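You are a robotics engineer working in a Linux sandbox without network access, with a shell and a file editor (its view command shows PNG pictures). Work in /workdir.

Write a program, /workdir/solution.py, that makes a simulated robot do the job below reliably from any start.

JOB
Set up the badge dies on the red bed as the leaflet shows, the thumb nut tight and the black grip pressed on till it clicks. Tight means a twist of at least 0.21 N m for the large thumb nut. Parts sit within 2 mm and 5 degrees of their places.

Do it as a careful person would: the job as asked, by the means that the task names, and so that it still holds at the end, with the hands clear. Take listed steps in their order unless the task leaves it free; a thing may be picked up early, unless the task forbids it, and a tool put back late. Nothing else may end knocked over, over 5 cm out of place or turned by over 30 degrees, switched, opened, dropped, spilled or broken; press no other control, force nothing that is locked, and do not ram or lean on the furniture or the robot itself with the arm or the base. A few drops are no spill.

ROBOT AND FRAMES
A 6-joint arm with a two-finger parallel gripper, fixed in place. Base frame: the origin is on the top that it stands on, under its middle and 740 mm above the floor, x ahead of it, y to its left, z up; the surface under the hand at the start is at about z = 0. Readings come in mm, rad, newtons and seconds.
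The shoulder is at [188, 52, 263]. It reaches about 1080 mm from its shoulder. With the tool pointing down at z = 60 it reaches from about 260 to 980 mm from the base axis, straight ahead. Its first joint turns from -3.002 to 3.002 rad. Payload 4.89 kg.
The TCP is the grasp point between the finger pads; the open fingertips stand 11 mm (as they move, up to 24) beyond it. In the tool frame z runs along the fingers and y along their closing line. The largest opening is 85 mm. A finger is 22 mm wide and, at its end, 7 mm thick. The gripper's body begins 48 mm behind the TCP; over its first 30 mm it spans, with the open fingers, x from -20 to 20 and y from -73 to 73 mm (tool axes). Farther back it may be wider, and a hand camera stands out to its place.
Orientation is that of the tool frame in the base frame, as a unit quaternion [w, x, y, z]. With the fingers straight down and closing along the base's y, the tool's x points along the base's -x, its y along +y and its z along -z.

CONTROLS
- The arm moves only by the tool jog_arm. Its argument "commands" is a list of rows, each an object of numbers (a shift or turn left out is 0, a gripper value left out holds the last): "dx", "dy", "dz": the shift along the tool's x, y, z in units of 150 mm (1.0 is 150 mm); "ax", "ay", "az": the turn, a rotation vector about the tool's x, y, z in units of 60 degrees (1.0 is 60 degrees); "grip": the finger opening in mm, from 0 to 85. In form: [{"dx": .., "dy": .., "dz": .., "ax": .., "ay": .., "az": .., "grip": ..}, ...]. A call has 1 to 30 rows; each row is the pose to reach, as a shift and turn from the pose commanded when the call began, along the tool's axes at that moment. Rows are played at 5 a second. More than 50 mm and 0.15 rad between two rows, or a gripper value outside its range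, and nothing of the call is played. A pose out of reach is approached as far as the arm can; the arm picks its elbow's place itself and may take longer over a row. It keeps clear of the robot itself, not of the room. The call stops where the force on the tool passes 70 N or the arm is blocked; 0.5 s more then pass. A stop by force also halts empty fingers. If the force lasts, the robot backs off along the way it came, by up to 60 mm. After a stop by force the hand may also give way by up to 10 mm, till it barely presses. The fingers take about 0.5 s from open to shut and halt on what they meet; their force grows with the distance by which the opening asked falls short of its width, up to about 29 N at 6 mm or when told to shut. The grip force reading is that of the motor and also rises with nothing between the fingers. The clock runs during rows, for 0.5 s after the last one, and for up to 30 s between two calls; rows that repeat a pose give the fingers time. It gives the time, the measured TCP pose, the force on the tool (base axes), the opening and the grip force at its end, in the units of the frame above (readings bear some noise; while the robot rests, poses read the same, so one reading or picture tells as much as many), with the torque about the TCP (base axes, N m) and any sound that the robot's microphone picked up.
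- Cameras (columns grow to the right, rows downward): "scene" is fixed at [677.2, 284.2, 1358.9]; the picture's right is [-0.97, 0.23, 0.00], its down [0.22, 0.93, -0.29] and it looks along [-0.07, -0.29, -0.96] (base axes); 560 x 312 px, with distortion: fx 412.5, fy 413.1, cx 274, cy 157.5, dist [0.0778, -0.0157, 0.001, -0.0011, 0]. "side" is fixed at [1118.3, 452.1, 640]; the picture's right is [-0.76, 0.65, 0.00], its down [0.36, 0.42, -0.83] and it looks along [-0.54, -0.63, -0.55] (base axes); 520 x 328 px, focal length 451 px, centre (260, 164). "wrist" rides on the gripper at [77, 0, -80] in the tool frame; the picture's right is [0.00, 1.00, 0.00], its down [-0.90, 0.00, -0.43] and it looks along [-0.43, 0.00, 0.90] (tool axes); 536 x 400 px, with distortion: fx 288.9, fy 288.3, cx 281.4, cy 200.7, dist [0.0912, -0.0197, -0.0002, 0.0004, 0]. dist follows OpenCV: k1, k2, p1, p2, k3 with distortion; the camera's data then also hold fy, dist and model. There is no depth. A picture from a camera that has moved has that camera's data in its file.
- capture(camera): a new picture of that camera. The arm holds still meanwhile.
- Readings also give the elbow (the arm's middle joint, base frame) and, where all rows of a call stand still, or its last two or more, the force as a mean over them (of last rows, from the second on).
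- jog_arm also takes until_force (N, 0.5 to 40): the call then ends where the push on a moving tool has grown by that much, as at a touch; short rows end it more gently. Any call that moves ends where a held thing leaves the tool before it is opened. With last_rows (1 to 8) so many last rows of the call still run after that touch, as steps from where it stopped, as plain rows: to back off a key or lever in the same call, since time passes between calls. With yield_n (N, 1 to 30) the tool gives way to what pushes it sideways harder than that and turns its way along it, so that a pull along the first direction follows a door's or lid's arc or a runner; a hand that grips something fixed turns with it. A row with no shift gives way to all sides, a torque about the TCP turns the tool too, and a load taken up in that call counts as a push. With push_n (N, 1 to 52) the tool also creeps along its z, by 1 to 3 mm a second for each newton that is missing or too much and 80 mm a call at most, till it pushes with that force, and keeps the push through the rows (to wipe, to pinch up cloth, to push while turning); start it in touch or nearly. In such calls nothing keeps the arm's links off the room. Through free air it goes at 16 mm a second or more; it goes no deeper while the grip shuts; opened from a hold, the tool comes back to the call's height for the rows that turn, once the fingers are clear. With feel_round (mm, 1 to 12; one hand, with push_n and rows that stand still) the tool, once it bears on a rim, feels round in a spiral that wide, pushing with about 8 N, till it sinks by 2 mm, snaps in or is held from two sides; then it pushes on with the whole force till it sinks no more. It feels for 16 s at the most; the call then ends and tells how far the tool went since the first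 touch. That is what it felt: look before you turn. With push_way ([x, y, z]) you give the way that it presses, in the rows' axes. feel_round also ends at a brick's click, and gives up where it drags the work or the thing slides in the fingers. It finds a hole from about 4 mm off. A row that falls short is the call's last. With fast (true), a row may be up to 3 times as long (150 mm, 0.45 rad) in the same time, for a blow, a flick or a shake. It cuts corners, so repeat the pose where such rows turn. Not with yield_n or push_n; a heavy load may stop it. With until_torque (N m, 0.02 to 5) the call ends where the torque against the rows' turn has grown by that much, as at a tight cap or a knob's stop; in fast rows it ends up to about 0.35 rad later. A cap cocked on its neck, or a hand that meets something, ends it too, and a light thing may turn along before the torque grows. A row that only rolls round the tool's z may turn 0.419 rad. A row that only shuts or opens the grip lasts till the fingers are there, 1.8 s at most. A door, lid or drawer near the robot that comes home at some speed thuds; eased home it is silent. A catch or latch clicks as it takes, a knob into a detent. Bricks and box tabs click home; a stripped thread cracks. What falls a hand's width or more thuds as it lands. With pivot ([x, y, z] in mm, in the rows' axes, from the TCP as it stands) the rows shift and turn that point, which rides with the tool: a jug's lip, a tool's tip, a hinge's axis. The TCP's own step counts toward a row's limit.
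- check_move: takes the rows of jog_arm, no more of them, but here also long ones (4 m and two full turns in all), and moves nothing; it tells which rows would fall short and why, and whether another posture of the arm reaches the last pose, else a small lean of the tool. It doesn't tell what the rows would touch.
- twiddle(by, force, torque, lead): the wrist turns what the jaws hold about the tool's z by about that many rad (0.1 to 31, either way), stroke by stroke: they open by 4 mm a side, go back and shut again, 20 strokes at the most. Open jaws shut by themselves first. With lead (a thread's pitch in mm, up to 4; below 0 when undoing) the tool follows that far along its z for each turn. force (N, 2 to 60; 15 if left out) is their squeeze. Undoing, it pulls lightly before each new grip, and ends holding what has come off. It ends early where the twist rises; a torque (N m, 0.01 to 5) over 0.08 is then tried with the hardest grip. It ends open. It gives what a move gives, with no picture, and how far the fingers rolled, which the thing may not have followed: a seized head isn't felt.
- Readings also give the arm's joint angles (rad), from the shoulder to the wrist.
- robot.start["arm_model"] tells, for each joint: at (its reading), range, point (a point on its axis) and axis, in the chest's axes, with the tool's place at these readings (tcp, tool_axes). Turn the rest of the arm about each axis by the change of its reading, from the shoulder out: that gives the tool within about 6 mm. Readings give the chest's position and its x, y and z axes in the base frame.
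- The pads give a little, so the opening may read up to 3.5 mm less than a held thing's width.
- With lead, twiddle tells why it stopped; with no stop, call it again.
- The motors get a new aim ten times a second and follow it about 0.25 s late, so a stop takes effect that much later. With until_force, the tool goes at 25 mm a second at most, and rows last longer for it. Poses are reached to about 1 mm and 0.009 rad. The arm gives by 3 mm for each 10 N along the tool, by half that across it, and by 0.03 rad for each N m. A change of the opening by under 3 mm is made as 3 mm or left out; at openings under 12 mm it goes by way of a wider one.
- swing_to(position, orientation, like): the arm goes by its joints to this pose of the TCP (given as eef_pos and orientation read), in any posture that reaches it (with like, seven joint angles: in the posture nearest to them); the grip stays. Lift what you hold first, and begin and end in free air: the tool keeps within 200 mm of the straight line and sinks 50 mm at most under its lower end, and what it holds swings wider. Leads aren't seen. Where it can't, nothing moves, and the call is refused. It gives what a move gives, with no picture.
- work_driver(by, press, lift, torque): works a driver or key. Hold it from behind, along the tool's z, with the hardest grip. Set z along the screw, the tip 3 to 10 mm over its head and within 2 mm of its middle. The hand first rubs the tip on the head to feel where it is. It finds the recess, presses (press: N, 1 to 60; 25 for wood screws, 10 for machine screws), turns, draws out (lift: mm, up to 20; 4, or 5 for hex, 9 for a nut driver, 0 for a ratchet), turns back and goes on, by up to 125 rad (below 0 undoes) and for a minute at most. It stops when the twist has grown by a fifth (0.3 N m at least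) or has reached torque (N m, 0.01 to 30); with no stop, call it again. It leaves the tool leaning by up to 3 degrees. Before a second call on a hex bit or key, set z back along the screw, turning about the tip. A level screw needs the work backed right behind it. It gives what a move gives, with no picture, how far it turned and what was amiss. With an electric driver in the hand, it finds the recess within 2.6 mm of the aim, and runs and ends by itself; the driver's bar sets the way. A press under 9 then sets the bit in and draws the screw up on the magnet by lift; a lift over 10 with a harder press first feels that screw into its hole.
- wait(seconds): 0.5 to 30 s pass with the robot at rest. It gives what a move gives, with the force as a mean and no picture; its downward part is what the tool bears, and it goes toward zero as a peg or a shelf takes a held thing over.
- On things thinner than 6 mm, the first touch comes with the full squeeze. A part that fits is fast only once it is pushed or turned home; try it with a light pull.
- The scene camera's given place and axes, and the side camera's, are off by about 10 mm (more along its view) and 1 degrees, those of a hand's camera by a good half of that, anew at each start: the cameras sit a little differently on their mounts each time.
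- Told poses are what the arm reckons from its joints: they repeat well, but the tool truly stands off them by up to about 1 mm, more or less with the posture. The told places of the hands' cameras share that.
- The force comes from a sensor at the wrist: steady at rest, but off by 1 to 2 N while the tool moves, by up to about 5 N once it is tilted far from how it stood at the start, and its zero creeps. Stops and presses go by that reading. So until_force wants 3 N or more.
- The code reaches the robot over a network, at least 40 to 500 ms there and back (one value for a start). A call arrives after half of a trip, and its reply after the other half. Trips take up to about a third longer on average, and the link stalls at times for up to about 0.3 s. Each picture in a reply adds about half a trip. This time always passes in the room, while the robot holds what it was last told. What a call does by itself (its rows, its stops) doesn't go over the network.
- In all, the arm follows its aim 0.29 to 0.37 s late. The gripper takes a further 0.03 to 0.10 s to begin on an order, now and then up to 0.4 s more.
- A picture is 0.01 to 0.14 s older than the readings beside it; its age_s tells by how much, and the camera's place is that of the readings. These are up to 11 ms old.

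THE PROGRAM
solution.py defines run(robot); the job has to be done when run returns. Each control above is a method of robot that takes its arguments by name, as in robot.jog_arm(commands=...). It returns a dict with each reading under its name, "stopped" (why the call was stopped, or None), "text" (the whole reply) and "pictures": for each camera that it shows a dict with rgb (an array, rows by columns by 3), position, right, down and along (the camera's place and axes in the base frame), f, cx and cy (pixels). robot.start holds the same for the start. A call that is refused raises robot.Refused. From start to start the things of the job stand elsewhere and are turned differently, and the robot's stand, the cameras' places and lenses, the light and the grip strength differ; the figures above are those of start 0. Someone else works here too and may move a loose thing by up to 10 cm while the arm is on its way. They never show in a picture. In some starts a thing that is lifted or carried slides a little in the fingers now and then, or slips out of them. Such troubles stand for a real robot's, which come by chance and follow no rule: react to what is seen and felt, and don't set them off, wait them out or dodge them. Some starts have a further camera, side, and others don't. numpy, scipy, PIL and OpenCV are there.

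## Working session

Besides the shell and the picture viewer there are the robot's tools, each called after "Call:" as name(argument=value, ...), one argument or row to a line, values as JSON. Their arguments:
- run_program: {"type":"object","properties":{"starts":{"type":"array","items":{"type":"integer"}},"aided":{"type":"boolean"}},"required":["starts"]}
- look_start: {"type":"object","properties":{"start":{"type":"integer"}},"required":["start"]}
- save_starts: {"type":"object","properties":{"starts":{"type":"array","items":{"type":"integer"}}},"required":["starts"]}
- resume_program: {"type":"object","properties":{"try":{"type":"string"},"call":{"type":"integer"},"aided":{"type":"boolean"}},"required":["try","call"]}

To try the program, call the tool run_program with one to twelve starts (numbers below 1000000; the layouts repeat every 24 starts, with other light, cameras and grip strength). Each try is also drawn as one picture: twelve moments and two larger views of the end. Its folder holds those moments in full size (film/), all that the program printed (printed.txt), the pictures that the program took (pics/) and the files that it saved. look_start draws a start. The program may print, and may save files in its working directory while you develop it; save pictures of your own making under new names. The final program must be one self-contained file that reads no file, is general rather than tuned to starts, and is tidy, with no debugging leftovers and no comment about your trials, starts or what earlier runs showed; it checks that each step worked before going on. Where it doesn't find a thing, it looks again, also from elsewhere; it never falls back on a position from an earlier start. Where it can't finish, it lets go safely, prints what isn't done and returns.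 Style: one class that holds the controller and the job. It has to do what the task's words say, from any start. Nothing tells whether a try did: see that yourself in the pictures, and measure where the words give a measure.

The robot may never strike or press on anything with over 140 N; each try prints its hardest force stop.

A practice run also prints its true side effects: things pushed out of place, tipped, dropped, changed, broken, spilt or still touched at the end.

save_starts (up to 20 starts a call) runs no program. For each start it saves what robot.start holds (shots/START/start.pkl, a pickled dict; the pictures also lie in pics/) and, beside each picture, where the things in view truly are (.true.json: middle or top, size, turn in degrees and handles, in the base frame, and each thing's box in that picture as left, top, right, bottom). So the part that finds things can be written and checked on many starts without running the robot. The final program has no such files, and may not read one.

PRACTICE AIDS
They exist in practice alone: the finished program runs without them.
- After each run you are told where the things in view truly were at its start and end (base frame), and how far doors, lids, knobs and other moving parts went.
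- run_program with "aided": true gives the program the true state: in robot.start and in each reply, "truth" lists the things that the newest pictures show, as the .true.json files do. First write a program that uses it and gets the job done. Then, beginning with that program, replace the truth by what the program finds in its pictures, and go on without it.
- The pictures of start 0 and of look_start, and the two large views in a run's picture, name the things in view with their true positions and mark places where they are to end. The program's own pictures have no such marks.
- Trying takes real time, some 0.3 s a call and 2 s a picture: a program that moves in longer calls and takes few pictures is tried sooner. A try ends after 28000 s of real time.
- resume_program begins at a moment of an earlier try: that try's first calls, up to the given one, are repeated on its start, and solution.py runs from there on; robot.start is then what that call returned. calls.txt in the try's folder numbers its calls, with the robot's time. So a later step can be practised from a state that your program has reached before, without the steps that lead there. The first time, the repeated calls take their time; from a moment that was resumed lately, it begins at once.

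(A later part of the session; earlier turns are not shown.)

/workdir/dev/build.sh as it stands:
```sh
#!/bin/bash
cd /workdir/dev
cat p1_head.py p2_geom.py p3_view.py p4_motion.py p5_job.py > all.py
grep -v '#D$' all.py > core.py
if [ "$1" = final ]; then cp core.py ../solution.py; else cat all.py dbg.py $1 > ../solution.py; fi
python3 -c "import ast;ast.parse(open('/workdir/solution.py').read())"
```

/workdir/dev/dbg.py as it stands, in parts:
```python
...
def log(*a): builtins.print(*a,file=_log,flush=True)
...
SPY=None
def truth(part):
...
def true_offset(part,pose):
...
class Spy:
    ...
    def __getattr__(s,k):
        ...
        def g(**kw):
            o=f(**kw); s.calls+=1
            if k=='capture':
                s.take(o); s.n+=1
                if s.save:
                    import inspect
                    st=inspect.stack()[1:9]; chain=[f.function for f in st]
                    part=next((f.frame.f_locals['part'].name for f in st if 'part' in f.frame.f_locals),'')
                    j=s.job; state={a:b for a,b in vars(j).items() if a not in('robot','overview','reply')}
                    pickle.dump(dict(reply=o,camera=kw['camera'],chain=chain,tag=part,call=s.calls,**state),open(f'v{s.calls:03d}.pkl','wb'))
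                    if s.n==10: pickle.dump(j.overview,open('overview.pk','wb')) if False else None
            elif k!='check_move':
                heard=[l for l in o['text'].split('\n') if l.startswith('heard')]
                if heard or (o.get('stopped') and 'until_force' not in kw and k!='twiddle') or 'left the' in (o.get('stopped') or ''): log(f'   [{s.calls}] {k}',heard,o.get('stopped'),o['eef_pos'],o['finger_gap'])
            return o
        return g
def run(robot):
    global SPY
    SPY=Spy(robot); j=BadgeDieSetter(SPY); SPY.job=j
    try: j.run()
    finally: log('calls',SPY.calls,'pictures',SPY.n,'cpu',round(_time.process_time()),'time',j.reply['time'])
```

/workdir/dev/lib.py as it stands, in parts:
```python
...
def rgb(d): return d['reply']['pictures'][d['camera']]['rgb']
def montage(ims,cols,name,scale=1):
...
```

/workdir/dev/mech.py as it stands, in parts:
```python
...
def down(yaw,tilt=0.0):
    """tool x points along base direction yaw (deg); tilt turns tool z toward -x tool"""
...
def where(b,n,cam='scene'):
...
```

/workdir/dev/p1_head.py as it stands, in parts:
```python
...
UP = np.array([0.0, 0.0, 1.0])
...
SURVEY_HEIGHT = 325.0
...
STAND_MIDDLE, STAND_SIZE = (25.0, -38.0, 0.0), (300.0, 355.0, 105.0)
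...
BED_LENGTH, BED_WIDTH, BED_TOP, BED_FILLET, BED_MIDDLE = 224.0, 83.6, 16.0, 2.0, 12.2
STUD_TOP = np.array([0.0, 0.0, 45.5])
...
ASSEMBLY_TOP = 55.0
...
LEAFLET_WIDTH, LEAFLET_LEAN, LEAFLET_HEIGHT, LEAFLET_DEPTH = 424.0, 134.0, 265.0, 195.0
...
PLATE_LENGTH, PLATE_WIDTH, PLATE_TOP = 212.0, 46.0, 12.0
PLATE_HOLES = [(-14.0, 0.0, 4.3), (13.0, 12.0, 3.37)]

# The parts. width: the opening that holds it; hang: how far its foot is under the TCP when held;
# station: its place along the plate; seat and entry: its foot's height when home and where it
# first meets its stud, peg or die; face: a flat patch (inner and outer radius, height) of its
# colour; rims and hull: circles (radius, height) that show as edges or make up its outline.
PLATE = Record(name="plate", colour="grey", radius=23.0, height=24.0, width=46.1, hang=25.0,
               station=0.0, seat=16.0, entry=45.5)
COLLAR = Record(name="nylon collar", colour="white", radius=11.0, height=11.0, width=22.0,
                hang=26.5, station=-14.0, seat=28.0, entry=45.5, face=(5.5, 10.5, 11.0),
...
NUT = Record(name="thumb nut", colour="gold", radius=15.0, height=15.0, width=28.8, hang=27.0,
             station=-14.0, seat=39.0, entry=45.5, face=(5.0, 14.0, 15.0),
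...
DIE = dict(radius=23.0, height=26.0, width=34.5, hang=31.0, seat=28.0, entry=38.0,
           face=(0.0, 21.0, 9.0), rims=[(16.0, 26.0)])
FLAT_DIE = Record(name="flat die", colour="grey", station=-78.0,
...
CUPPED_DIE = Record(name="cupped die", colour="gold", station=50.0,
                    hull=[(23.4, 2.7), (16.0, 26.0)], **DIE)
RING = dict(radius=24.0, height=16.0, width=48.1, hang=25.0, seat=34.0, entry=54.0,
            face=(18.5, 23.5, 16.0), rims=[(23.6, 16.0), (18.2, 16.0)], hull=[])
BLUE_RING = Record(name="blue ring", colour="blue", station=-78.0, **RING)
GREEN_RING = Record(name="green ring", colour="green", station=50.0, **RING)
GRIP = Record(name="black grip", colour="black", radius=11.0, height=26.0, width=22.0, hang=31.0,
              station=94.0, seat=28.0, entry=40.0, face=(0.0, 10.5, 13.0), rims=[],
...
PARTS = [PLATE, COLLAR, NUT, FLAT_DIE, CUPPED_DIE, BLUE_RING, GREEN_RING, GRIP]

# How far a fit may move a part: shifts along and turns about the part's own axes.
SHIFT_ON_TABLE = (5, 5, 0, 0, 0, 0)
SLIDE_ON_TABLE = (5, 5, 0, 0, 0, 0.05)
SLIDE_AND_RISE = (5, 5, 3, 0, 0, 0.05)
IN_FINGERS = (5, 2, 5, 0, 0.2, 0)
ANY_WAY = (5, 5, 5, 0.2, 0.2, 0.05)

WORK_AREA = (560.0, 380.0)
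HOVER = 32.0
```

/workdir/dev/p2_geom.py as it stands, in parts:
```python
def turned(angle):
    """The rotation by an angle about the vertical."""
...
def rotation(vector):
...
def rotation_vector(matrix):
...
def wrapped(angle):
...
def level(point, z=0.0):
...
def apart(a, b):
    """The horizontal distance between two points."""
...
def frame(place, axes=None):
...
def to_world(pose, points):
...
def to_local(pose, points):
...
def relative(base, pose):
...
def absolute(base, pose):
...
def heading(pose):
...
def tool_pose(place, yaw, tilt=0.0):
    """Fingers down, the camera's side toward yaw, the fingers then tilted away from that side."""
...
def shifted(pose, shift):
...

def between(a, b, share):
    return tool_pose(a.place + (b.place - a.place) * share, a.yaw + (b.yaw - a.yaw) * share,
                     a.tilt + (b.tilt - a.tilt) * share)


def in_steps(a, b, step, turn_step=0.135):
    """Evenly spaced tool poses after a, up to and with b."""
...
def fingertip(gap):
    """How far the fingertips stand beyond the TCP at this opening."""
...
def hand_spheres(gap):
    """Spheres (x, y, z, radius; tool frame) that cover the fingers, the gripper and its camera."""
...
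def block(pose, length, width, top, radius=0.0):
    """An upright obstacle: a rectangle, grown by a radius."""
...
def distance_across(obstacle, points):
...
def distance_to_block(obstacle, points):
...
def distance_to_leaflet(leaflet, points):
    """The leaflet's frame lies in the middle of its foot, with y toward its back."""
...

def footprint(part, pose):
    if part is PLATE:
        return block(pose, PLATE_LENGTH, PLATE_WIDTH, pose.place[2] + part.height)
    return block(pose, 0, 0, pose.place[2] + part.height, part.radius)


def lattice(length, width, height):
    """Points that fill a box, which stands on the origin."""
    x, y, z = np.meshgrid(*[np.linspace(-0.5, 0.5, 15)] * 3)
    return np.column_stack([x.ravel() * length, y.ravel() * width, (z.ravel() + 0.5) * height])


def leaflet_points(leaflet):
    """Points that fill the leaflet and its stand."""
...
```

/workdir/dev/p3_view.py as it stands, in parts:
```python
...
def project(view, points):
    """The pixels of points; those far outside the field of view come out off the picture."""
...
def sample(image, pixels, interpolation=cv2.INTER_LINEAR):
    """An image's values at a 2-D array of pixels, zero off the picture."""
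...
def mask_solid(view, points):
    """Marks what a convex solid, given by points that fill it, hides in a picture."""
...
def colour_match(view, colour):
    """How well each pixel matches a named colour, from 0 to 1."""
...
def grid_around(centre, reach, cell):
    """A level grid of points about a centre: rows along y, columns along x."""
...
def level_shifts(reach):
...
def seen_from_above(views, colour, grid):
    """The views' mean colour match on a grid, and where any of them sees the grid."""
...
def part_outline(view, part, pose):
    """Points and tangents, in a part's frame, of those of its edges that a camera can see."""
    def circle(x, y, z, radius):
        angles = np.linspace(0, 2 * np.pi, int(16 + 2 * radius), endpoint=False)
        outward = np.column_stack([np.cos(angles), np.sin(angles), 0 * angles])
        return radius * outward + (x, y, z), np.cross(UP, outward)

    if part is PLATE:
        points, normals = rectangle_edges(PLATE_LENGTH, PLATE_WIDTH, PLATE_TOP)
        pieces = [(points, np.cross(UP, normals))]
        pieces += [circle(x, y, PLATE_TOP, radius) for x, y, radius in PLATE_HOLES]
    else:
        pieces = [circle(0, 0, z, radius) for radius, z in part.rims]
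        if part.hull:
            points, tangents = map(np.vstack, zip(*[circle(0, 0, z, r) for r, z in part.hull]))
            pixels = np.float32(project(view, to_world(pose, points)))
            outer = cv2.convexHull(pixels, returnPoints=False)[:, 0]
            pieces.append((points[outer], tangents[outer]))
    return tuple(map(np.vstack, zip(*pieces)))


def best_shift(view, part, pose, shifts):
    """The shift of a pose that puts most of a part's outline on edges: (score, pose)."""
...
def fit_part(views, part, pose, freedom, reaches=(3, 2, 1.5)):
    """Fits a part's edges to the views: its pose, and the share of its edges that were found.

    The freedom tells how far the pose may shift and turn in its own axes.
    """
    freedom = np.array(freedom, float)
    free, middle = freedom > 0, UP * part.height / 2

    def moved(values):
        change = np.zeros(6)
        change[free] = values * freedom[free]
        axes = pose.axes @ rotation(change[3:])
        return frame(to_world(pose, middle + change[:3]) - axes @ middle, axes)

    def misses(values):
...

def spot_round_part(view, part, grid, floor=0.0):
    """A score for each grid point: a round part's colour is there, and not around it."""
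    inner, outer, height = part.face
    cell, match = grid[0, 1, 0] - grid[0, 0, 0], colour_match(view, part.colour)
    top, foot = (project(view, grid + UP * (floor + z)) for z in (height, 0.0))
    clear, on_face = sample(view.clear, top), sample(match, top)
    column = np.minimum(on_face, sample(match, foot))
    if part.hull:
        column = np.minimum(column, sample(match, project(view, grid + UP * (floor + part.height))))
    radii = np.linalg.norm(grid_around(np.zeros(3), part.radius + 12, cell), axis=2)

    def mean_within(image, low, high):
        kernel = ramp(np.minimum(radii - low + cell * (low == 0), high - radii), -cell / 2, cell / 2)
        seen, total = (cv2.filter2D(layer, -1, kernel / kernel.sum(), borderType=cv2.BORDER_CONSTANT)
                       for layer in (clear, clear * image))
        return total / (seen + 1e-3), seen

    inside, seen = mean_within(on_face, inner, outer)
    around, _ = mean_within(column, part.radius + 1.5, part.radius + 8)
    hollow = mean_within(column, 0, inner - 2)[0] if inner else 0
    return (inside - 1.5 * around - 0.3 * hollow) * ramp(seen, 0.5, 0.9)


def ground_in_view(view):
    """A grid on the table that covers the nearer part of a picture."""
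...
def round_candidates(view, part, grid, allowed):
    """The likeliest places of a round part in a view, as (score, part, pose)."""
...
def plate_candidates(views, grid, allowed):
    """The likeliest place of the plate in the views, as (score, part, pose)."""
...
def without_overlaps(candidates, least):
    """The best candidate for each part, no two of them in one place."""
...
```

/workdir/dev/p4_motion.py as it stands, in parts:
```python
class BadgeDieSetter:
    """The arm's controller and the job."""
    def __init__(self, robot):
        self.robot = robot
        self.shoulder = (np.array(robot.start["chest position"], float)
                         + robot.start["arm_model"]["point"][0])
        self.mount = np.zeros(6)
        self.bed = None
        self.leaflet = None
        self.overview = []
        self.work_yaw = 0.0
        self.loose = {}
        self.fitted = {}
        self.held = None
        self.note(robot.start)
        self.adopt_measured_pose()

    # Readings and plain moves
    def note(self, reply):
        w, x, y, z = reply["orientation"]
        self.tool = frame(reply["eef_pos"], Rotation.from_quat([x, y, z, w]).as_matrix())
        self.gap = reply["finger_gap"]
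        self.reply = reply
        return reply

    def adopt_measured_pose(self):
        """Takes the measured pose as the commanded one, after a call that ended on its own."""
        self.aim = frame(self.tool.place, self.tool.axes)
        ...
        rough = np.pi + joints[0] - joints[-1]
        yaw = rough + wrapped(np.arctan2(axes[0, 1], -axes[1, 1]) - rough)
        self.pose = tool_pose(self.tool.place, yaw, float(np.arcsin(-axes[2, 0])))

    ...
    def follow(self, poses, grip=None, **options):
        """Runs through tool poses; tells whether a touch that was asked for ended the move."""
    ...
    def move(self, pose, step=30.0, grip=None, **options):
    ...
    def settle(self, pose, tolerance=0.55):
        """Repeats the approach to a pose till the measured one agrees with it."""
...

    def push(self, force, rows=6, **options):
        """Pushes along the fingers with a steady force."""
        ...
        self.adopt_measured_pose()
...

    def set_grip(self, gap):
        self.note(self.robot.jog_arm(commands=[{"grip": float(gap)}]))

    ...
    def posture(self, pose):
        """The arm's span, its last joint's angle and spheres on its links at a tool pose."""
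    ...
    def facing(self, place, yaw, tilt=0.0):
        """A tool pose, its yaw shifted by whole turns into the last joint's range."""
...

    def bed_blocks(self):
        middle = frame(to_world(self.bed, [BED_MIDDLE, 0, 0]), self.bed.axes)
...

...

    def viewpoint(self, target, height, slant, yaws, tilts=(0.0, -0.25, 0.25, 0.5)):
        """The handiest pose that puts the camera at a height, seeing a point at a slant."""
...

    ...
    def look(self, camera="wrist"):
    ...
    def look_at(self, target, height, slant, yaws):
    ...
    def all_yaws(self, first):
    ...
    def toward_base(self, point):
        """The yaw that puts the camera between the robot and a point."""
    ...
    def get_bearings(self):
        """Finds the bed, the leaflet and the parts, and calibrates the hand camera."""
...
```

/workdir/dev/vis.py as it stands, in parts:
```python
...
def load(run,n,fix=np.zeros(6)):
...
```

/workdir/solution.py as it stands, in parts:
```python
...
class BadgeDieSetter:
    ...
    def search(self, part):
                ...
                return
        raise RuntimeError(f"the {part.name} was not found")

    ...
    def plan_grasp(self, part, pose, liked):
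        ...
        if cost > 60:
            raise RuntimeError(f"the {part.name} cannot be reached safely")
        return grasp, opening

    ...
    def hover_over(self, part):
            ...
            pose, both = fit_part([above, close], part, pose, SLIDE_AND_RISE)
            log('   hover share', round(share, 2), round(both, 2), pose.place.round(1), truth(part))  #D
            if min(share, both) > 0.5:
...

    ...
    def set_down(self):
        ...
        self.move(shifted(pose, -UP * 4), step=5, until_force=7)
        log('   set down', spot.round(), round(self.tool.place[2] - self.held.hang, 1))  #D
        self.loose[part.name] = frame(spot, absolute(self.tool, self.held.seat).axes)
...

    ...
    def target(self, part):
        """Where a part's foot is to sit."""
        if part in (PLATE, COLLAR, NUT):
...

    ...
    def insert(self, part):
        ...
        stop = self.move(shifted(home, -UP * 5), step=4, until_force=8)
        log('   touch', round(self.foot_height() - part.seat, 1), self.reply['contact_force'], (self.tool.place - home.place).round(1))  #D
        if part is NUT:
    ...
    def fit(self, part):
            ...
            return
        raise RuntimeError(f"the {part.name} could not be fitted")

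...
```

```bash
cd /workdir; grep -H -B1 INTERRUPTED runs/015_*/log.txt | cut -c1-250; cd dev; python3 - <<'E'
from lib import *
import glob
fs=sorted(glob.glob('/workdir/runs/015_start4/v*.pkl')); D=[pickle.load(open(f,'rb')) for f in fs]
D=[d for d in D if d['call']>132][:6]
print([(d['call'],d['camera']) for d in D])
montage([rgb(d) for d in D],3,'a.png')
E
```

```text
runs/015_start1/log.txt-   press 52 -7.0 [-7.7, 9.5, 51.9]
runs/015_start1/log.txt:   INTERRUPTED the arm fell short
--
runs/015_start2/log.txt-   [146] jog_arm [] stopped in row 6: the held thing left the tool; the commanded pose is now the measured one [686.0, -264.5, 85.5] 0.0
runs/015_start2/log.txt:   INTERRUPTED stopped in row 6: the held thing left the tool; the commanded pose is now the measured one
--
runs/015_start2/log.txt-   press 52 -7.2 [-7.6, 7.6, 51.2]
runs/015_start2/log.txt:   INTERRUPTED the arm fell short
--
runs/015_start4/log.txt-   [132] jog_arm [] stopped in row 10: the held thing left the tool; the commanded pose is now the measured one [628.6, -177.8, 88.8] 0.0
runs/015_start4/log.txt:   INTERRUPTED stopped in row 10: the held thing left the tool; the commanded pose is now the measured one
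--
runs/015_start5/log.txt-   press 25 -0.5 [-7.6, 3.3, 24.5]
runs/015_start5/log.txt:   INTERRUPTED the arm fell short
[(134, 'scene'), (136, 'wrist'), (138, 'wrist'), (140, 'wrist'), (142, 'wrist'), (144, 'wrist')]
```

View /workdir/dev/a.png

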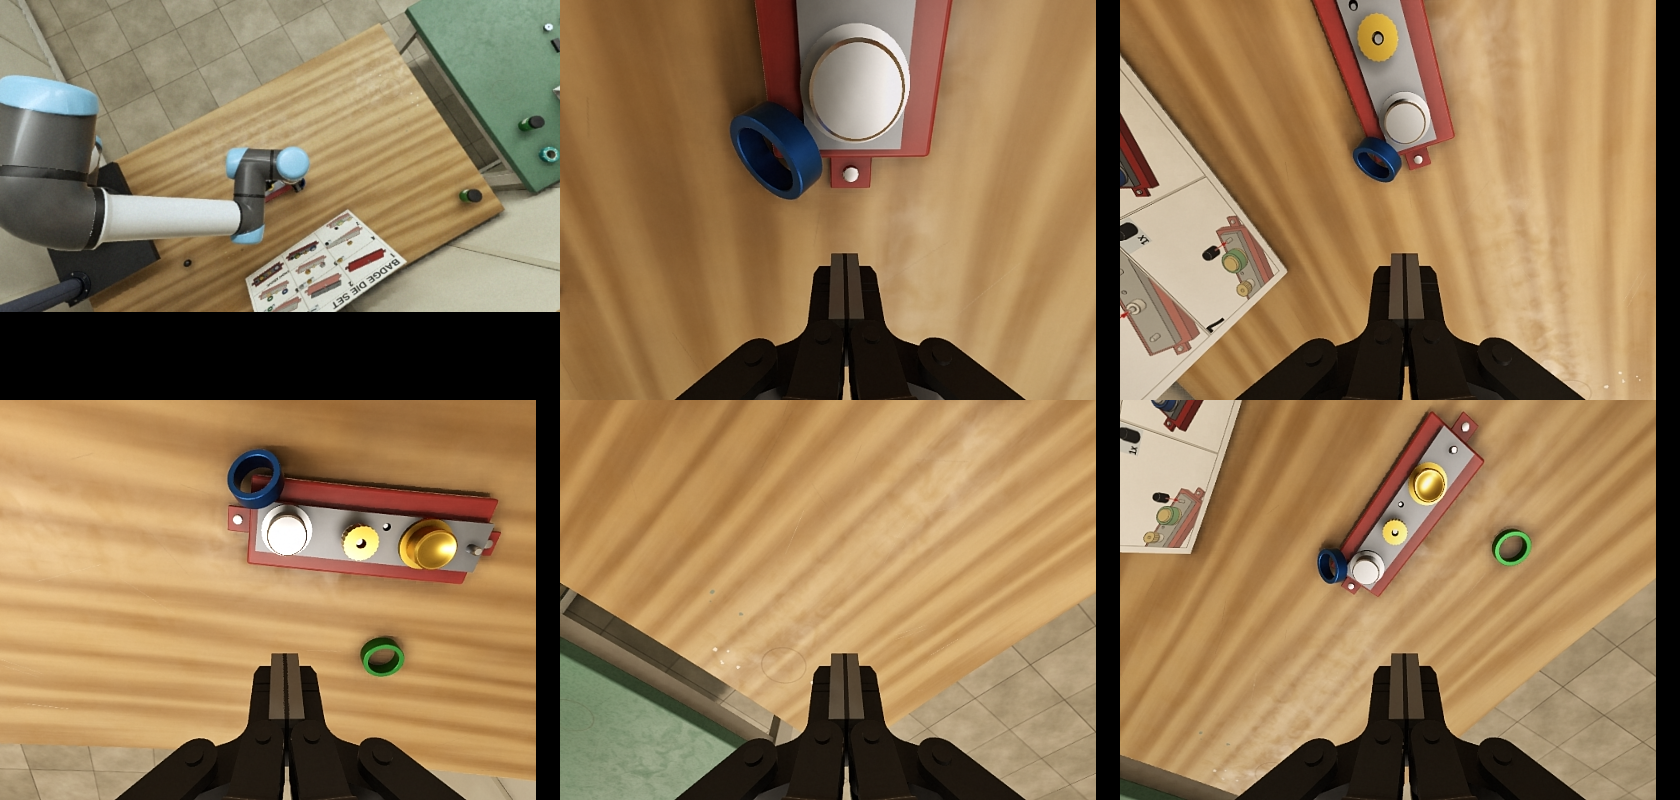

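```bash
cd /workdir/dev; python3 - <<'E'
s=open('p1_head.py').read()
a=s.index('# The parts.')
s=s[:a]+'''# The parts. width: the opening that holds it; hang: how far its foot is under the TCP when held;
# station: its place along the plate; seat and entry: its foot's height when home and where it
# first meets its stud, peg or die; face: a flat patch of its colour (inner and outer radius,
# height); body: its convex pieces; rims and hull: what shows as edges or makes up its outline.
# Shapes are given as circles (radius, height).
PLATE = Record(name="plate", colour="grey", radius=23.0, height=24.0, width=46.1, hang=25.0,
               station=0.0, seat=16.0, entry=45.5, bore=0.0)
COLLAR = Record(name="nylon collar", colour="white", radius=11.0, height=11.0, width=21.7,
                hang=26.5, station=-14.0, seat=28.0, entry=45.5, face=(5.5, 10.5, 11.0), bore=4.4,
                body=[[(11.0, 0.0), (11.0, 11.0)]], rims=[(11.0, 11.0), (4.4, 11.0)], hull=[])
NUT = Record(name="thumb nut", colour="gold", radius=15.0, height=15.0, width=29.4, hang=27.0,
             station=-14.0, seat=39.0, entry=45.5, face=(5.0, 14.0, 15.0), bore=4.2,
             body=[[(14.75, 0.0), (14.75, 15.0)]], rims=[(14.75, 15.0), (4.2, 15.0)], hull=[])
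DIE = dict(radius=23.0, height=26.0, width=34.6, hang=31.0, seat=28.0, entry=38.0,
           face=(0.0, 21.0, 9.0), bore=0.0, rims=[(16.0, 26.0)],
           body=[[(23.0, 0.0), (23.0, 6.0)], [(17.4, 6.0), (17.4, 24.0), (16.0, 26.0)]])
FLAT_DIE = Record(name="flat die", colour="grey", station=-78.0,
                  hull=[(23.1, 5.8), (16.0, 26.0)], **DIE)
CUPPED_DIE = Record(name="cupped die", colour="gold", station=50.0,
                    hull=[(23.4, 2.7), (16.0, 26.0)], **DIE)
RING = dict(radius=24.0, height=16.0, width=47.5, hang=25.0, seat=34.0, entry=54.0,
            face=(18.5, 23.5, 16.0), bore=18.2, body=[[(23.8, 0.0), (23.8, 16.0)]],
            rims=[(23.6, 16.0), (18.2, 16.0)], hull=[])
BLUE_RING = Record(name="blue ring", colour="blue", station=-78.0, **RING)
GREEN_RING = Record(name="green ring", colour="green", station=50.0, **RING)
GRIP = Record(name="black grip", colour="black", radius=11.0, height=26.0, width=21.8, hang=31.0,
              station=94.0, seat=28.0, entry=40.0, face=(0.0, 10.5, 13.0), bore=0.0, rims=[],
              body=[[(10.7, 0.0), (10.5, 21.0), (7.0, 24.6), (2.0, 26.0)]],
              hull=[(10.8, 0.0), (10.0, 21.6)])
PARTS = [PLATE, COLLAR, NUT, FLAT_DIE, CUPPED_DIE, BLUE_RING, GREEN_RING, GRIP]
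LOOKALIKES = {"gold": ["gold"], "grey": ["grey", "white"], "white": ["grey"],
              "black": ["grey", "blue", "green"], "blue": [], "green": []}

# How far a fit may move a part: shifts along and turns about the part's own axes.
SLIDE = (5, 5, 0, 0, 0, 0.05)
SLIDE_AND_RISE = (5, 5, 3, 0, 0, 0.05)
ANY_WAY = (5, 5, 5, 0.2, 0.2, 0.05)

WORK_AREA = (560.0, 380.0)
TILT_LIMITS = (-1.0, 0.5)
HOVER = 32.0
CARRY_HEIGHT = 36.0
NUT_TORQUE, NUT_PITCH = 0.3, 1.25
'''
s=s.replace("PLATE_HOLES = [(-14.0, 0.0, 4.3), (13.0, 12.0, 3.37)]\n","PLATE_HOLES = [(-14.0, 0.0, 4.3), (13.0, 12.0, 3.37)]\nPLATE_PEGS = [-78.0, 50.0, 94.0]\n")
open('p1_head.py','w').write(s)

s=open('p2_geom.py').read()
a=s.index('def footprint'); b=s.index('def lattice')
s=s[:a]+'''def circle(radius, z, count=24):
    angles = np.linspace(0, 2 * np.pi, count, endpoint=False)
    return np.column_stack([radius * np.cos(angles), radius * np.sin(angles), np.full(count, z)])


def pieces_of(part):
    """A part's convex pieces, each as points in the part's frame."""
    if part is PLATE:
        return [lattice(PLATE_LENGTH, PLATE_WIDTH, PLATE_TOP, (9, 2, 2))]
    return [np.vstack([circle(*ring) for ring in piece]) for piece in part.body]


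def body_of(part, pose):
    return to_world(pose, np.vstack(pieces_of(part)))


def middle_of(part, pose):
    return to_world(pose, UP * (PLATE_TOP if part is PLATE else part.height) / 2)


def lean_of(pose):
    """The angle between a frame's z and the vertical."""
    return float(np.arccos(np.clip(pose.axes[2, 2], -1, 1)))


def footprint(part, pose):
    if part is PLATE:
        return block(pose, PLATE_LENGTH, PLATE_WIDTH, pose.place[2] + part.height)
    return block(pose, 0, 0, pose.place[2] + part.height, part.radius)


'''+s[b:]
s=s.replace('''def lattice(length, width, height):
    """Points that fill a box, which stands on the origin."""
    x, y, z = np.meshgrid(*[np.linspace(-0.5, 0.5, 15)] * 3)''','''def lattice(length, width, height, counts=(15, 15, 15)):
    """Points that fill a box, which stands on the origin."""
    x, y, z = np.meshgrid(*[np.linspace(-0.5, 0.5, count) for count in counts])''')
open('p2_geom.py','w').write(s)

s=open('p3_view.py').read()
s=s.replace('''    def circle(x, y, z, radius):
        angles = np.linspace(0, 2 * np.pi, int(16 + 2 * radius), endpoint=False)
        outward = np.column_stack([np.cos(angles), np.sin(angles), 0 * angles])
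''','''    def rim(x, y, z, radius):
        outward = circle(1.0, 0.0, int(16 + 2 * radius))
''').replace("[circle(x, y, PLATE_TOP, radius)","[rim(x, y, PLATE_TOP, radius)").replace("[circle(0, 0, z, radius)","[rim(0, 0, z, radius)").replace("[circle(0, 0, z, r)","[rim(0, 0, z, r)")
s=s.replace("SHIFT_ON_TABLE","SLIDE").replace("SLIDE_ON_TABLE","SLIDE")
s=s.replace('''    freedom = np.array(freedom, float)
''','''    freedom = np.array(freedom, float) * [1, 1, 1, 1, 1, part is PLATE]
''')
s=s.replace("def spot_round_part(view, part, grid, floor=0.0):","def spot_round_part(view, part, grid):").replace("grid + UP * (floor + z)","grid + UP * z").replace("grid + UP * (floor + part.height)","grid + UP * part.height")
s+='''

def evidence_of(view, part, others):
    """For each pixel: 1 where it shows a part's colour, -1 where it shows the table or the bed."""
    match = colour_match(view, part.colour)
    backdrop = np.maximum(colour_match(view, "wood"), colour_match(view, "red"))
    evidence = (match - (1 - match) * (0.3 + 0.7 * backdrop)) * view.clear
    for other, pose in others:
        if other.colour in LOOKALIKES[part.colour]:
            hidden = Record(**{**vars(view), "clear": np.ones_like(view.clear)})
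            mask_solid(hidden, body_of(other, pose))
            evidence = np.where(cv2.erode(hidden.clear, np.ones((5, 5))) > 0, evidence,
                                np.minimum(evidence, 0))
    return np.float32(evidence)


def spot_fallen(views, evidence, part, centre, reach):
    """The point near a centre where the views agree best on a patch of a part's colour."""
    grid, best = grid_around(level(centre), reach, 3), (0.0, None)
    span = np.linalg.norm(grid_around(np.zeros(3), 2 * part.radius, 3), axis=2)
    inner, outer = span <= part.radius, (span > 1.4 * part.radius) & (span <= 2 * part.radius)
    kernel = np.float32(inner / inner.sum() - 0.5 * outer / outer.sum())
    for height in (10, 22, 34, 46, 58):
        patches = [cv2.filter2D(sample(np.maximum(image, 0), project(view, grid + UP * height)), -1, kernel)
                   for view, image in zip(views, evidence)]
        scores = np.mean(patches, axis=0) - 0.3 * np.std(patches, axis=0)
        if scores.max() > best[0]:
            best = (float(scores.max()), grid.reshape(-1, 3)[scores.argmax()] + UP * height)
    return best


def fit_fallen(views, evidence, part, middle):
    """The pose, at any lean, whose silhouettes cover a part's colour best: (score, pose)."""
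    pieces = pieces_of(part)
    bores = [circle(part.bore, z) for z in (0, part.height)] if part.bore > 10 else []
    points = np.vstack(pieces + bores) - middle_of(part, frame(np.zeros(3)))
    ends = np.cumsum([len(piece) for piece in pieces + bores])[:-1]

    def rated(place, axes):
        world, total, area = points @ axes.T + place, 0.0, 0.0
        for view, image in zip(views, evidence):
            pixels = np.clip(project(view, world), 0, np.array(image.shape[::-1]) - 1)
            low, high = np.int32(pixels.min(0)), np.int32(pixels.max(0)) + 1
            window = image[low[1]:high[1], low[0]:high[0]]
            shapes = [cv2.fillConvexPoly(np.zeros(window.shape, np.uint8), cv2.convexHull(group), 1, 8, 4)
                      for group in np.split(np.int32((pixels - low) * 16), ends)]
            shape = shapes[0] | shapes[len(pieces) - 1]
            if bores:
                shape &= ~(shapes[-1] & shapes[-2])
            scale = (np.linalg.norm(middle - view.place) / view.focal[0]) ** 2
            total, area = total + scale * window[shape > 0].sum(), area + scale * shape.sum()
        sunk = max(0.0, -1 - world[:, 2].min())
        return Record(value=total * (1 - 0.03 * sunk), share=total / (area + 1), place=place, axes=axes)

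    def climb(best, shift, turn):
        for _ in range(8):
            start = best
            for step in np.vstack([np.eye(3), -np.eye(3)]):
                best = max(best, rated(best.place + shift * step, best.axes), key=lambda r: r.value)
                if turn and (part is PLATE or not step[2]):
                    trial = rated(best.place, best.axes @ rotation(turn * step))
                    best = max(best, trial, key=lambda r: r.value)
            if best is start:
                break
        return best

    leans = [0.0] if part is PLATE else np.radians(np.arange(0, 91 if part.bore else 181, 30))
    trials = [rated(middle, turned(azimuth) @ rotation([0, lean, 0])) for lean in leans
              for azimuth in np.linspace(0, 2 * np.pi, 24 if part is PLATE else int(1 + 11.5 * np.sin(lean)), endpoint=False)]
    for keep, shift, turn in ((60, 4, 0), (16, 2, 0.2), (6, 1, 0.1), (3, 0.5, 0.04)):
        trials = [climb(trial, shift, turn * (0.3 if part is PLATE else 1))
                  for trial in sorted(trials, key=lambda r: -r.value)[:keep]]
    best = max(trials, key=lambda r: r.value)
    axes = best.axes @ np.diag([1, -1, -1]) if part.bore and best.axes[2, 2] < 0 else best.axes
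    return best.share, frame(best.place - middle_of(part, frame(np.zeros(3), axes)), axes)
'''
open('p3_view.py','w').write(s)

s=open('p4_motion.py').read()
s=s.replace('''        self.reply = reply
        return reply''','''        self.reply = reply
        self.clicked |= any(sound in str(reply.get("heard")) for sound in ("snap", "click"))
        return reply''').replace('''        self.held = None
        self.note(robot.start)''','''        self.held = None
        self.fallen = {}
        self.clicked = False
        self.note(robot.start)''')
s=s.replace("np.arctan2(axes[0, 1], -axes[1, 1]) - rough)\n        self.pose = tool_pose(self.tool.place, yaw, float(np.arcsin(-axes[2, 0])))","np.arctan2(axes[0, 1], -axes[1, 1]) - rough)\n        self.pose = tool_pose(self.tool.place, yaw, float(np.arctan2(-axes[2, 0], -axes[2, 2])))")
a=s.index('    def push('); b=s.index('    def set_grip')
s=s[:a]+'''    def push(self, force, **options):
        """Pushes along the fingers with a steady force, then eases off."""
        self.note(self.robot.jog_arm(commands=[{}] * 7, push_n=force, **options))
        log('   push', force, options, self.tool.place, self.reply['contact_force'], self.reply['stopped'], self.reply.get('felt'))  #D
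        self.note(self.robot.jog_arm(commands=[{}] * 7, push_n=2))
        self.adopt_measured_pose()

'''+s[b:]
a=s.index('    def bed_blocks'); b=s.index('    def viewpoint')
s=s[:a]+'''    def bed_middle(self):
        return frame(to_world(self.bed, [BED_MIDDLE, 0, 0]), self.bed.axes)

    def assembly(self):
        """A block around all that stands on the bed."""
        if self.fitted:
            return block(self.bed_middle(), PLATE_LENGTH + 6, 48, ASSEMBLY_TOP)
        return block(self.bed, 60, 30, STUD_TOP[2])

    def known_parts(self, without):
        places = {**self.loose, **self.fitted}
        return [(part, places[part.name]) for part in PARTS if part is not without and part.name in places]

    def obstacles(self, without):
        """Blocks for the table, the bed and all parts but one."""
        middle = self.bed_middle()
        blocks = [block(middle, BED_LENGTH, BED_WIDTH, BED_TOP), block(middle, BED_LENGTH + 44, 24, 12.0),
                  block(self.bed, 0, 0, STUD_TOP[2], 4.0)]
        for part, pose in self.known_parts(without):
            if part is PLATE:
                blocks.append(block(pose, PLATE_LENGTH, PLATE_WIDTH, pose.place[2] + PLATE_TOP))
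                blocks += [block(frame(to_world(pose, [x, 0, 0])), 0, 0, pose.place[2] + part.height, 5.0)
                           for x in PLATE_PEGS]
            else:
                blocks.append(footprint(part, pose))
        return blocks

    def clearance(self, pose, gap, obstacles):
        """How far the hand and the arm keep from low obstacles."""
        hand, arm = hand_spheres(gap), self.posture(pose)
        centres = np.vstack([to_world(pose, hand[:, :3]), arm.centres])
        radii = np.r_[hand[:, 3], np.full(len(arm.centres), arm.radius)]
        over_table = np.where(radii > 20, centres[:, 2], np.inf)
        return float((np.min([distance_to_block(o, centres) for o in obstacles] + [over_table], axis=0) - radii).min())

    def depth_under(self, pose, gap):
        """How far the hand, or what it holds, reaches under the TCP."""
        hand = hand_spheres(gap)
        lowest = (to_world(pose, hand[:, :3])[:, 2] - hand[:, 3]).min()
        if self.held:
            lowest = min(lowest, body_of(self.held.part, absolute(pose, self.held.seat))[:, 2].min())
        return pose.place[2] - lowest

    def least_height(self, pose, gap):
        """How high the TCP has to travel at a spot: a held part goes low, except over the bed."""
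        if self.leaflet is None:
            return LEAFLET_HEIGHT + 45
        floor = ASSEMBLY_TOP + 15
        if self.held:
            body = body_of(self.held.part, absolute(pose, self.held.seat))
            near = distance_across(self.assembly(), body).min() - 60 * abs(np.sin(pose.tilt))
            floor = np.interp(near, [16, 32], [self.assembly().top + 10, CARRY_HEIGHT])
        return floor + self.depth_under(pose, gap)

    def route(self, goal, via, gap):
        """Tool poses to a goal: straight up, across at a height that clears all, straight down."""
        corners = np.array([self.pose.place] + via + [goal.place])[:, :2]
        lengths = np.r_[0, np.cumsum(np.linalg.norm(np.diff(corners, axis=0), axis=1) + 1e-6)]
        count = int(np.ceil(max(lengths[-1] / (16 if self.held else 36), 1,
                                np.hypot(goal.yaw - self.pose.yaw, goal.tilt - self.pose.tilt)
                                / 0.135)))
        across = []
        for share in np.linspace(0, 1, count + 1):
            pose = between(self.pose, goal, share)
            pose.place[:2] = [np.interp(share * lengths[-1], lengths, c) for c in corners.T]
            pose.place[2] = max(pose.place[2], self.least_height(pose, gap))
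            across.append(pose)
        poses = [self.pose]
        for pose in [across[0]] + across + [across[-1], goal]:
            poses += in_steps(poses[-1], pose, 25 if self.held else 44)
        return poses[1:] + [goal]

    def travel(self, goal, grip=None, liked=()):
        """Goes to a pose by the first route that keeps well clear, or else by the clearest."""
        gap = self.gap if grip is None else max(grip, self.gap)
        detours = [list(liked), []]
        if self.bed is not None:
            feet = [to_world(self.bed, [np.clip(to_local(self.bed, pose.place)[0], -150, 300), 0, 0])
                    for pose in (self.pose, goal)]
            detours += [feet[:1], feet[1:], feet, [self.bed.place]]
        ends = min(self.room(self.pose, gap), self.room(goal, gap))
        best = (-np.inf, None)
        for via in detours:
            poses = self.route(goal, via, gap)
            room = min(self.room(pose, gap) for pose in poses)
            if room > best[0]:
                best = (room, poses)
            if room >= min(25, ends - 1):
                break
        if best[0] < min(15, ends - 1): log('   ROUTE', round(best[0]), round(ends), self.pose.place.round(), goal.place.round())  #D
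        self.follow(best[1], grip)

'''+s[b:]
open('p4_motion.py','w').write(s)
E
cat > p5_job.py <<'E'

    # Finding the loose parts

    def without_furniture(self, view):
        """A copy of a view in which the leaflet and the robot's stand are masked."""
        view = Record(**{**vars(view), "clear": view.clear.copy()})
        mask_solid(view, leaflet_points(self.leaflet))
        mask_solid(view, lattice(*STAND_SIZE) + STAND_MIDDLE)
        return view

    def take_stock(self, views):
        """Notes where the views show loose parts that stand upright; returns those parts."""
        wanted = [part for part in PARTS if part.name not in {**self.fitted, **self.fallen}]
        bed, assembly = block(self.bed_middle(), BED_LENGTH, BED_WIDTH, BED_TOP), self.assembly()
        candidates = []
        for view in map(self.without_furniture, views):
            mask_solid(view, to_world(assembly.pose, lattice(*2 * assembly.half, assembly.top)))
            grid = ground_in_view(view)
            allowed = ((distance_across(bed, grid) > 0)
                       & (abs(to_local(bed.pose, grid)[..., :2]) < WORK_AREA).all(2))
            for part in wanted:
                candidates += (plate_candidates([view], grid, allowed) if part is PLATE
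                               else round_candidates(view, part, grid, allowed))
        seen = without_overlaps(candidates, 0.4)
        self.loose.update({part.name: pose for _, part, pose in seen})
        log('   stock', [(p.name, round(s, 2)) for s, p, _ in seen])  #D
        return [part for _, part, _ in seen]

    def sweep(self, first):
        """Yields pictures from high up: of a first spot, then of ever more of the table."""
        spots = [] if first is None else [(level(first), 300, 0.0), (level(first), 300, 2.0)]
        spots += [(to_world(self.bed_middle(), [along, across, 0]), SURVEY_HEIGHT + 80, turn)
                  for across, turn in ((0, 1.0), (170, -1.0), (-170, -1.0))
                  for along in (0, -330, 330)]
        for spot, height, turn in spots:
            yield spot, self.look_at(spot, height, 0.15, self.all_yaws(self.toward_base(spot) + turn))

    def search(self, part):
        """Looks for an upright part that isn't where it was; tells whether it was found."""
        last = self.loose.pop(part.name, None)
        if any(part in self.take_stock([view]) for _, view in self.sweep(last and last.place)):
            return True
        self.fallen[part.name] = self.bed.place if last is None else last.place
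        return False

    def find_fallen(self, part):
        """The pose of a part that may lie any way round, on the table or on the bed."""
        others, tried = self.known_parts(part), []
        for spot, view in self.sweep(self.fallen[part.name]):
            view = self.without_furniture(view)
            score, middle = spot_fallen([view], [evidence_of(view, part, others)], part, spot, 240)
            log('   fallen spot', round(score, 2), middle, truth(part))  #D
            if score < 0.2 or sum(apart(middle, place) < 30 for place in tried) > 1:
                continue
            tried.append(middle)
            height, home = 290 if part is PLATE else 190, self.toward_base(middle) + len(tried)
            views = [self.without_furniture(self.look_at(level(middle, 20), height, slant, self.all_yaws(home + turn)))
                     for turn, slant in ((-2.1, 0.5), (0, 0.5), (2.1, 0.5), (1.0, 0.1))]
            evidence = [evidence_of(view, part, others) for view in views]
            score, middle = spot_fallen(views, evidence, part, middle, 45)
            if score > 0.15:
                score, pose = fit_fallen(views, evidence, part, middle)
                log('   fallen fit', round(score, 2), middle_of(part, pose).round(1), round(np.degrees(lean_of(pose))), truth(part))  #D
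                if score > 0.35:
                    return pose
        raise RuntimeError(f"the {part.name} was not found")

    # Picking up and setting down

    def pose_cost(self, pose, gap, obstacles):
        """How little a pose low over the table is liked, for what the hand and arm come near."""
        clear = self.clearance(pose, gap, obstacles)
        room = min(self.room(shifted(pose, UP * rise), gap) for rise in (0, 70))
        return (max(0, 12 - clear) / 4 + 3 * max(0, 3 - clear) + max(0, 30 - room) / 10
                + 2 * max(0, 10 - room) + 3 * max(0, abs(self.posture(pose).roll) - 2.4))

    def grasp_at(self, part, pose, yaw, tilt):
        """The tool pose that has an upright part between the ends of the pads."""
        tip = fingertip(part.width)
        pinch = level(pose.place, part.hang - tip + 5 * np.cos(tilt) + 11 * abs(np.sin(tilt)))
        return self.facing(pinch - (tip - 5) * tool_pose(UP, yaw, tilt).axes[:, 2], yaw, tilt)

    def plan_grasp(self, part, pose, liked, tilts=(0, -0.15, 0.15, -0.3, 0.3, -0.45, 0.45, -0.6, 0.6)):
        """The best grasp of an upright part, straight down if it can be: (cost, pose, opening)."""
        obstacles, options = self.obstacles(part), []
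        yaws = (heading(pose) + np.array([0, np.pi]) if part is PLATE
                else liked + np.radians(np.arange(0, 360, 15)))
        for tilt in tilts:
            for yaw in yaws:
                grasp = self.grasp_at(part, pose, yaw, tilt)
                cost = 6 * (tilt != 0) + 10 * abs(tilt) + 0.4 * abs(wrapped(yaw - liked))
                options += [(cost + extra + self.pose_cost(grasp, part.width + spare, obstacles),
                             grasp, part.width + spare) for spare, extra in ((15, 0), (8, 1))]
            if min(option[0] for option in options) < 6:
                break
        return min(options, key=lambda option: option[0])

    def look_from_above(self, part, place, yaw):
        height, slant = (215, 0.38) if part is PLATE else (165, 0.05)
        return self.look_at(place, place[2] + height, slant, self.all_yaws(yaw))

    def hover_over(self, part):
        """Brings the open hand over a loose part: its pose and grasp, or None if it isn't upright."""
        for _ in range(6):
            if part.name not in self.loose and not self.search(part):
                return None
            rough = self.loose[part.name]
            _, grasp, _ = self.plan_grasp(part, rough, self.work_yaw)
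            above = self.look_from_above(part, rough.place, grasp.yaw)
            if part not in self.take_stock([above]):
                if not self.search(part):
                    return None
                continue
            pose = self.loose[part.name]
            if apart(pose.place, rough.place) > 30:
                continue
            cost, grasp, opening = self.plan_grasp(part, pose, grasp.yaw)
            log('   grasp', round(cost, 1), 'tilt', grasp.tilt, 'opening', opening)  #D
            if cost > 60:
                raise RuntimeError(f"the {part.name} cannot be reached safely")
            self.travel(shifted(grasp, UP * HOVER), grip=opening)
            close = self.look()
            if part is not PLATE:
                pose = frame(pose.place, turned(grasp.yaw))
            _, share = fit_part([close], part, best_shift(close, part, pose, level_shifts(3))[1], SLIDE)
            pose, both = fit_part([above, close], part, pose, SLIDE_AND_RISE)
            log('   hover share', round(share, 2), round(both, 2), pose.place.round(1), truth(part))  #D
            if min(share, both) > 0.5:
                self.loose[part.name] = frame(level(pose.place), pose.axes)
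                yaw = grasp.yaw + wrapped(2 * (heading(pose) - grasp.yaw)) / 2
                return pose, self.grasp_at(part, pose, yaw, grasp.tilt)
        self.fallen[part.name] = self.loose.pop(part.name, self.bed).place
        return None

    def close_on(self, grasp):
        """Lowers the open hand from above a grasp and shuts it; False if it met something first."""
        self.move(level_with(grasp, self.pose))
        if self.move(grasp, step=8, until_force=12):
            self.move(shifted(self.pose, UP * HOVER))
            return False
        self.settle(grasp)
        self.set_grip(0)
        return True

    def pick_up(self, part):
        """Takes an upright part and notes how it sits in the fingers; tells whether that worked."""
        found = self.hover_over(part)
        opening = self.gap
        if found is None or not self.close_on(found[1]):
            return False
        pose, view = found[0], self.look()
        centred = pose.place - to_local(self.tool, pose.place)[1] * self.tool.axes[:, 1]
        pose, share = fit_part([view], part, frame(centred, pose.axes), SLIDE)
        log('   gripped', self.gap, round(share, 2), to_local(self.tool, pose.place).round(2))  #D
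        if abs(self.gap - part.width) < 2.5 and share > 0.4:
            self.held = Record(part=part, seat=relative(self.tool, frame(level(pose.place), pose.axes)),
                               seen=relative(self.tool, pose), share=share)
            del self.loose[part.name]
            return True
        if self.gap > 5:
            self.fallen[part.name] = self.loose.pop(part.name).place
        self.set_grip(opening)
        self.move(shifted(self.pose, UP * HOVER))
        return False

    def pose_for(self, place, yaw):
        """The tool pose that stands the held part on a place, as upright as the hand allows."""
        axes = turned(yaw) @ self.held.seat.axes.T
        pose = tool_pose(np.zeros(3), np.arctan2(axes[0, 1], -axes[1, 1]),
                         np.clip(np.arctan2(-axes[2, 0], -axes[2, 2]), *TILT_LIMITS))
        foot = absolute(pose, self.held.seat)
        lowest = body_of(self.held.part, foot)[:, 2].min()
        return self.facing(place - level(foot.place, lowest), pose.yaw, pose.tilt)

    def let_go(self, height):
        """Opens the fingers and lifts them clear of a height."""
        self.set_grip(min(self.gap + 14, 85))
        self.held = None
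        rise = height + self.depth_under(self.pose, self.gap) - self.pose.place[2]
        self.move(shifted(self.pose, UP * max(rise, 5)), step=15)

    def free_spots(self, part):
        """Yields clear places on the table, the handiest first."""
        grid = grid_around(self.bed_middle().place, 450, 15)
        bare = cv2.blur(seen_from_above(self.overview, "wood", grid)[0], (7, 7)).ravel()
        spots = grid.reshape(-1, 3)
        line = np.linspace(-90, 90, 7) if part is PLATE else [0]
        shape = [spots + along * self.bed.axes[:, 0] for along in line]
        clear = np.min([distance_across(obstacle, points) for points in shape
                        for obstacle in self.obstacles(part)], axis=0) - part.radius
        paper = np.min([distance_to_leaflet(self.leaflet, points) for points in shape], axis=0)
        reach = np.linalg.norm((spots - self.shoulder)[:, :2], axis=1)
        cost = (np.linalg.norm(spots - level(self.target(part).place), axis=1)
                + np.linalg.norm(spots - level(self.pose.place), axis=1)
                + 20 * np.maximum(0, 50 - clear) + 10 * np.maximum(0, 110 - paper)
                + 10 * np.maximum(0, abs(reach - 600) - 200) + 2000 * np.maximum(0, 0.8 - bare))
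        for _ in range(12):
            spot = spots[cost.argmin()]
            yield spot
            cost[np.linalg.norm(spots - spot, axis=1) < 40] = np.inf

    def set_down(self):
        """Stands the held part on a free spot, from which it can be taken straight down."""
        part, options = self.held.part, []
        obstacles = self.obstacles(part)
        for spot in self.free_spots(part):
            again, _, _ = self.plan_grasp(part, frame(spot, self.bed.axes), self.work_yaw, [0])
            for yaw in self.work_yaw + np.radians(np.arange(0, 360, 180 if part is PLATE else 30)):
                pose = self.pose_for(spot, yaw)
                options.append((again + self.pose_cost(pose, self.gap + 14, obstacles)
                                + 0.3 * abs(pose.yaw - self.pose.yaw), pose, frame(spot, turned(yaw))))
            if min(option[0] for option in options) < 2:
                break
        cost, pose, stand = min(options, key=lambda option: option[0])
        self.travel(shifted(pose, UP * CARRY_HEIGHT))
        self.move(shifted(pose, -UP * 12), step=4, until_force=6)
        log('   set down', round(cost, 1), stand.place.round(), round(pose.tilt, 2), round(self.tool.place[2] - pose.place[2], 1))  #D
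        if self.held.seen is None:
            self.fallen[part.name] = stand.place
        else:
            self.loose[part.name] = stand
        self.let_go(CARRY_HEIGHT + 20)

    def plan_rescue(self, part, pose):
        """The best grasp of a leaning part, across its lean: (cost, pose, opening, part's pose)."""
        obstacles, options = self.obstacles(part), []
        lean, middle = lean_of(pose), middle_of(part, pose)
        if part is PLATE:
            sides = [(heading(pose) + turn, 0.0, 0.0) for turn in (0, np.pi)]
        elif 0.2 < lean < 2.85:
            azimuth = np.arctan2(pose.axes[1, 2], pose.axes[0, 2])
            sides = [(azimuth + turn + skew, lean if turn else -lean, 8 * abs(skew))
                     for turn in (0, np.pi) for skew in (0, -0.2, 0.2, -0.4, 0.4)]
        else:
            sides = [(yaw, 0.0 if lean < 1 else 3.0, 0.0) for yaw in self.all_yaws(self.work_yaw)]
        for yaw, needed, extra in sides:
            held = pose if part is PLATE else frame(np.zeros(3), turned(yaw) @ rotation([0, -needed, 0]))
            held = frame(held.place + middle - middle_of(part, held), held.axes)
            for tilt in np.arange(TILT_LIMITS[0], TILT_LIMITS[1] + 0.01, 0.125):
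                left = abs(tilt + needed - np.clip(tilt + needed, *TILT_LIMITS))
                for depth, spare in ((9, 14), (6, 14), (6, 8), (3, 8)):
                    opening = 2 * part.radius + spare
                    tip = fingertip(2 * part.radius)
                    tool = tool_pose(middle, yaw, tilt)
                    place = middle - (tip - depth) * tool.axes[:, 2]
                    lift = max(0, 2 - (middle[2] - depth * np.cos(tilt) - 11 * abs(np.sin(tilt))))
                    grasp = self.facing(place + UP * lift, yaw, tilt)
                    cost = (extra + abs(tilt) + 20 * max(0, left - 0.15) + (9 - depth) / 2 + (14 - spare) / 6
                            + lift / 2 + self.pose_cost(grasp, opening, obstacles))
                    options.append((cost - 20 * max(0, abs(needed) - 1.65), grasp, opening, held))
        return min(options, key=lambda option: option[0])

    def rescue(self, part):
        """Finds a fallen part, and turns it toward upright on a free spot if it doesn't stand."""
        self.set_grip(85)
        pose = self.find_fallen(part)
        middle = middle_of(part, pose)
        self.fallen[part.name] = middle
        if lean_of(pose) < (0.05 if part is PLATE else 0.3) and abs(pose.place[2]) < 4:
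            self.loose[part.name] = frame(level(middle), turned(heading(pose)))
            del self.fallen[part.name]
            return
        cost, grasp, opening, held = self.plan_rescue(part, pose)
        log('   rescue', round(cost, 1), round(grasp.tilt, 2), opening, grasp.place.round())  #D
        if cost > 80:
            raise RuntimeError(f"the {part.name} fell where the fingers cannot take it")
        top = max(body_of(part, pose)[:, 2].max(), CARRY_HEIGHT) + 8
        self.travel(level_with(grasp, frame(UP * (top + self.depth_under(grasp, opening)))), grip=opening)
        if self.close_on(grasp):
            log('   rescue grip', self.gap)  #D
            self.held = Record(part=part, seat=relative(self.tool, held), seen=None)
            if self.gap < 6:
                self.let_go(top)
                return
            self.move(shifted(self.pose, UP * 25), step=5, until_force=15)
            self.set_down()

    # Fitting

    def target(self, part):
        """Where a part's foot is to sit."""
        if part in (PLATE, COLLAR, NUT):
            place = to_world(self.bed, [part.station - NUT.station, 0, 0])
        else:
            place = to_world(self.fitted[PLATE.name], [part.station, 0, 0])
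        return frame(level(place, part.seat), self.bed.axes if part is PLATE else turned(self.work_yaw))

    def carry_to(self, over):
        """Carries a small part beside the bed to its station, and only then across."""
        if self.held.part is not PLATE:
            start, end = to_local(self.bed, self.pose.place), to_local(self.bed, over.place)
            side = np.copysign(self.held.part.radius + 58, start[1])
            corner = to_world(self.bed, [np.clip(start[0], -160, 185), side, 0])
            gate = to_world(self.bed, [end[0], side, CARRY_HEIGHT + self.depth_under(over, self.gap)])
            self.travel(tool_pose(gate, over.yaw, over.tilt), liked=[corner] if abs(start[1]) < abs(side) else [])
        self.travel(over)

    def check_hold(self):
        """Follows a slide of the held part down the fingers; False if it has moved otherwise."""
        held, view = self.held, self.look()
        before = absolute(self.tool, held.seen)
        _, slid = best_shift(view, held.part, before, np.arange(-14, 4, 0.25)[:, None] * UP)
        slid, _ = fit_part([view], held.part, slid, (0, 1, 3, 0, 0, 0))
        _, share = fit_part([view], held.part, slid, (0.2, 0.2, 0.2, 0, 0, 0))
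        drop = before.place[2] - slid.place[2]
        log('   hold', self.gap, round(drop, 1), round(share, 2), round(held.share, 2), truth(held.part), true_offset(held.part, absolute(self.tool, held.seat)))  #D
        if abs(drop) > 1.2:
            held.seat.place += drop * -UP @ self.tool.axes
            held.seen.place += drop * -UP @ self.tool.axes
        return share > 0.55 * min(held.share, 1)

    def above_seat(self, part):
        """How far the held part's foot is over its seat."""
        return to_world(self.tool, self.held.seat.place)[2] - part.seat

    def lower(self, part):
        """Lowers the held part onto its place; tells whether it got there."""
        target = self.target(part)
        self.carry_to(shifted(self.pose_for(target.place, heading(target)), UP * (max(part.entry + 11, 56) - part.seat)))
        if not self.check_hold():
            return False
        home = self.pose_for(target.place, heading(target))
        self.settle(level_with(home, self.pose))
        self.clicked = False
        self.move(shifted(home, -UP * 5), step=4, until_force=8)
        log('   touch', round(self.above_seat(part), 1), self.reply['contact_force'], (self.tool.place - home.place).round(1))  #D
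        if part is NUT:
            return abs(self.above_seat(part) - (part.entry - part.seat)) < 4
        if self.above_seat(part) > 2.5:
            self.push(10, feel_round=4)
        return abs(self.above_seat(part)) <= 2.5

    def tighten(self):
        """Runs the nut down the stud; tells whether the twist rose to the torque."""
        for _ in range(4):
            reply = self.note(self.robot.twiddle(by=31, force=15, torque=NUT_TORQUE, lead=NUT_PITCH))
            self.adopt_measured_pose()
            log('   twiddle', reply['stopped'], round(self.above_seat(NUT), 1))  #D
            if reply["stopped"]:
                return "twist" in reply["stopped"]
        return False

    def press_home(self):
        """Presses the grip till it clicks: as it is held, then harder with the shut fingers on it."""
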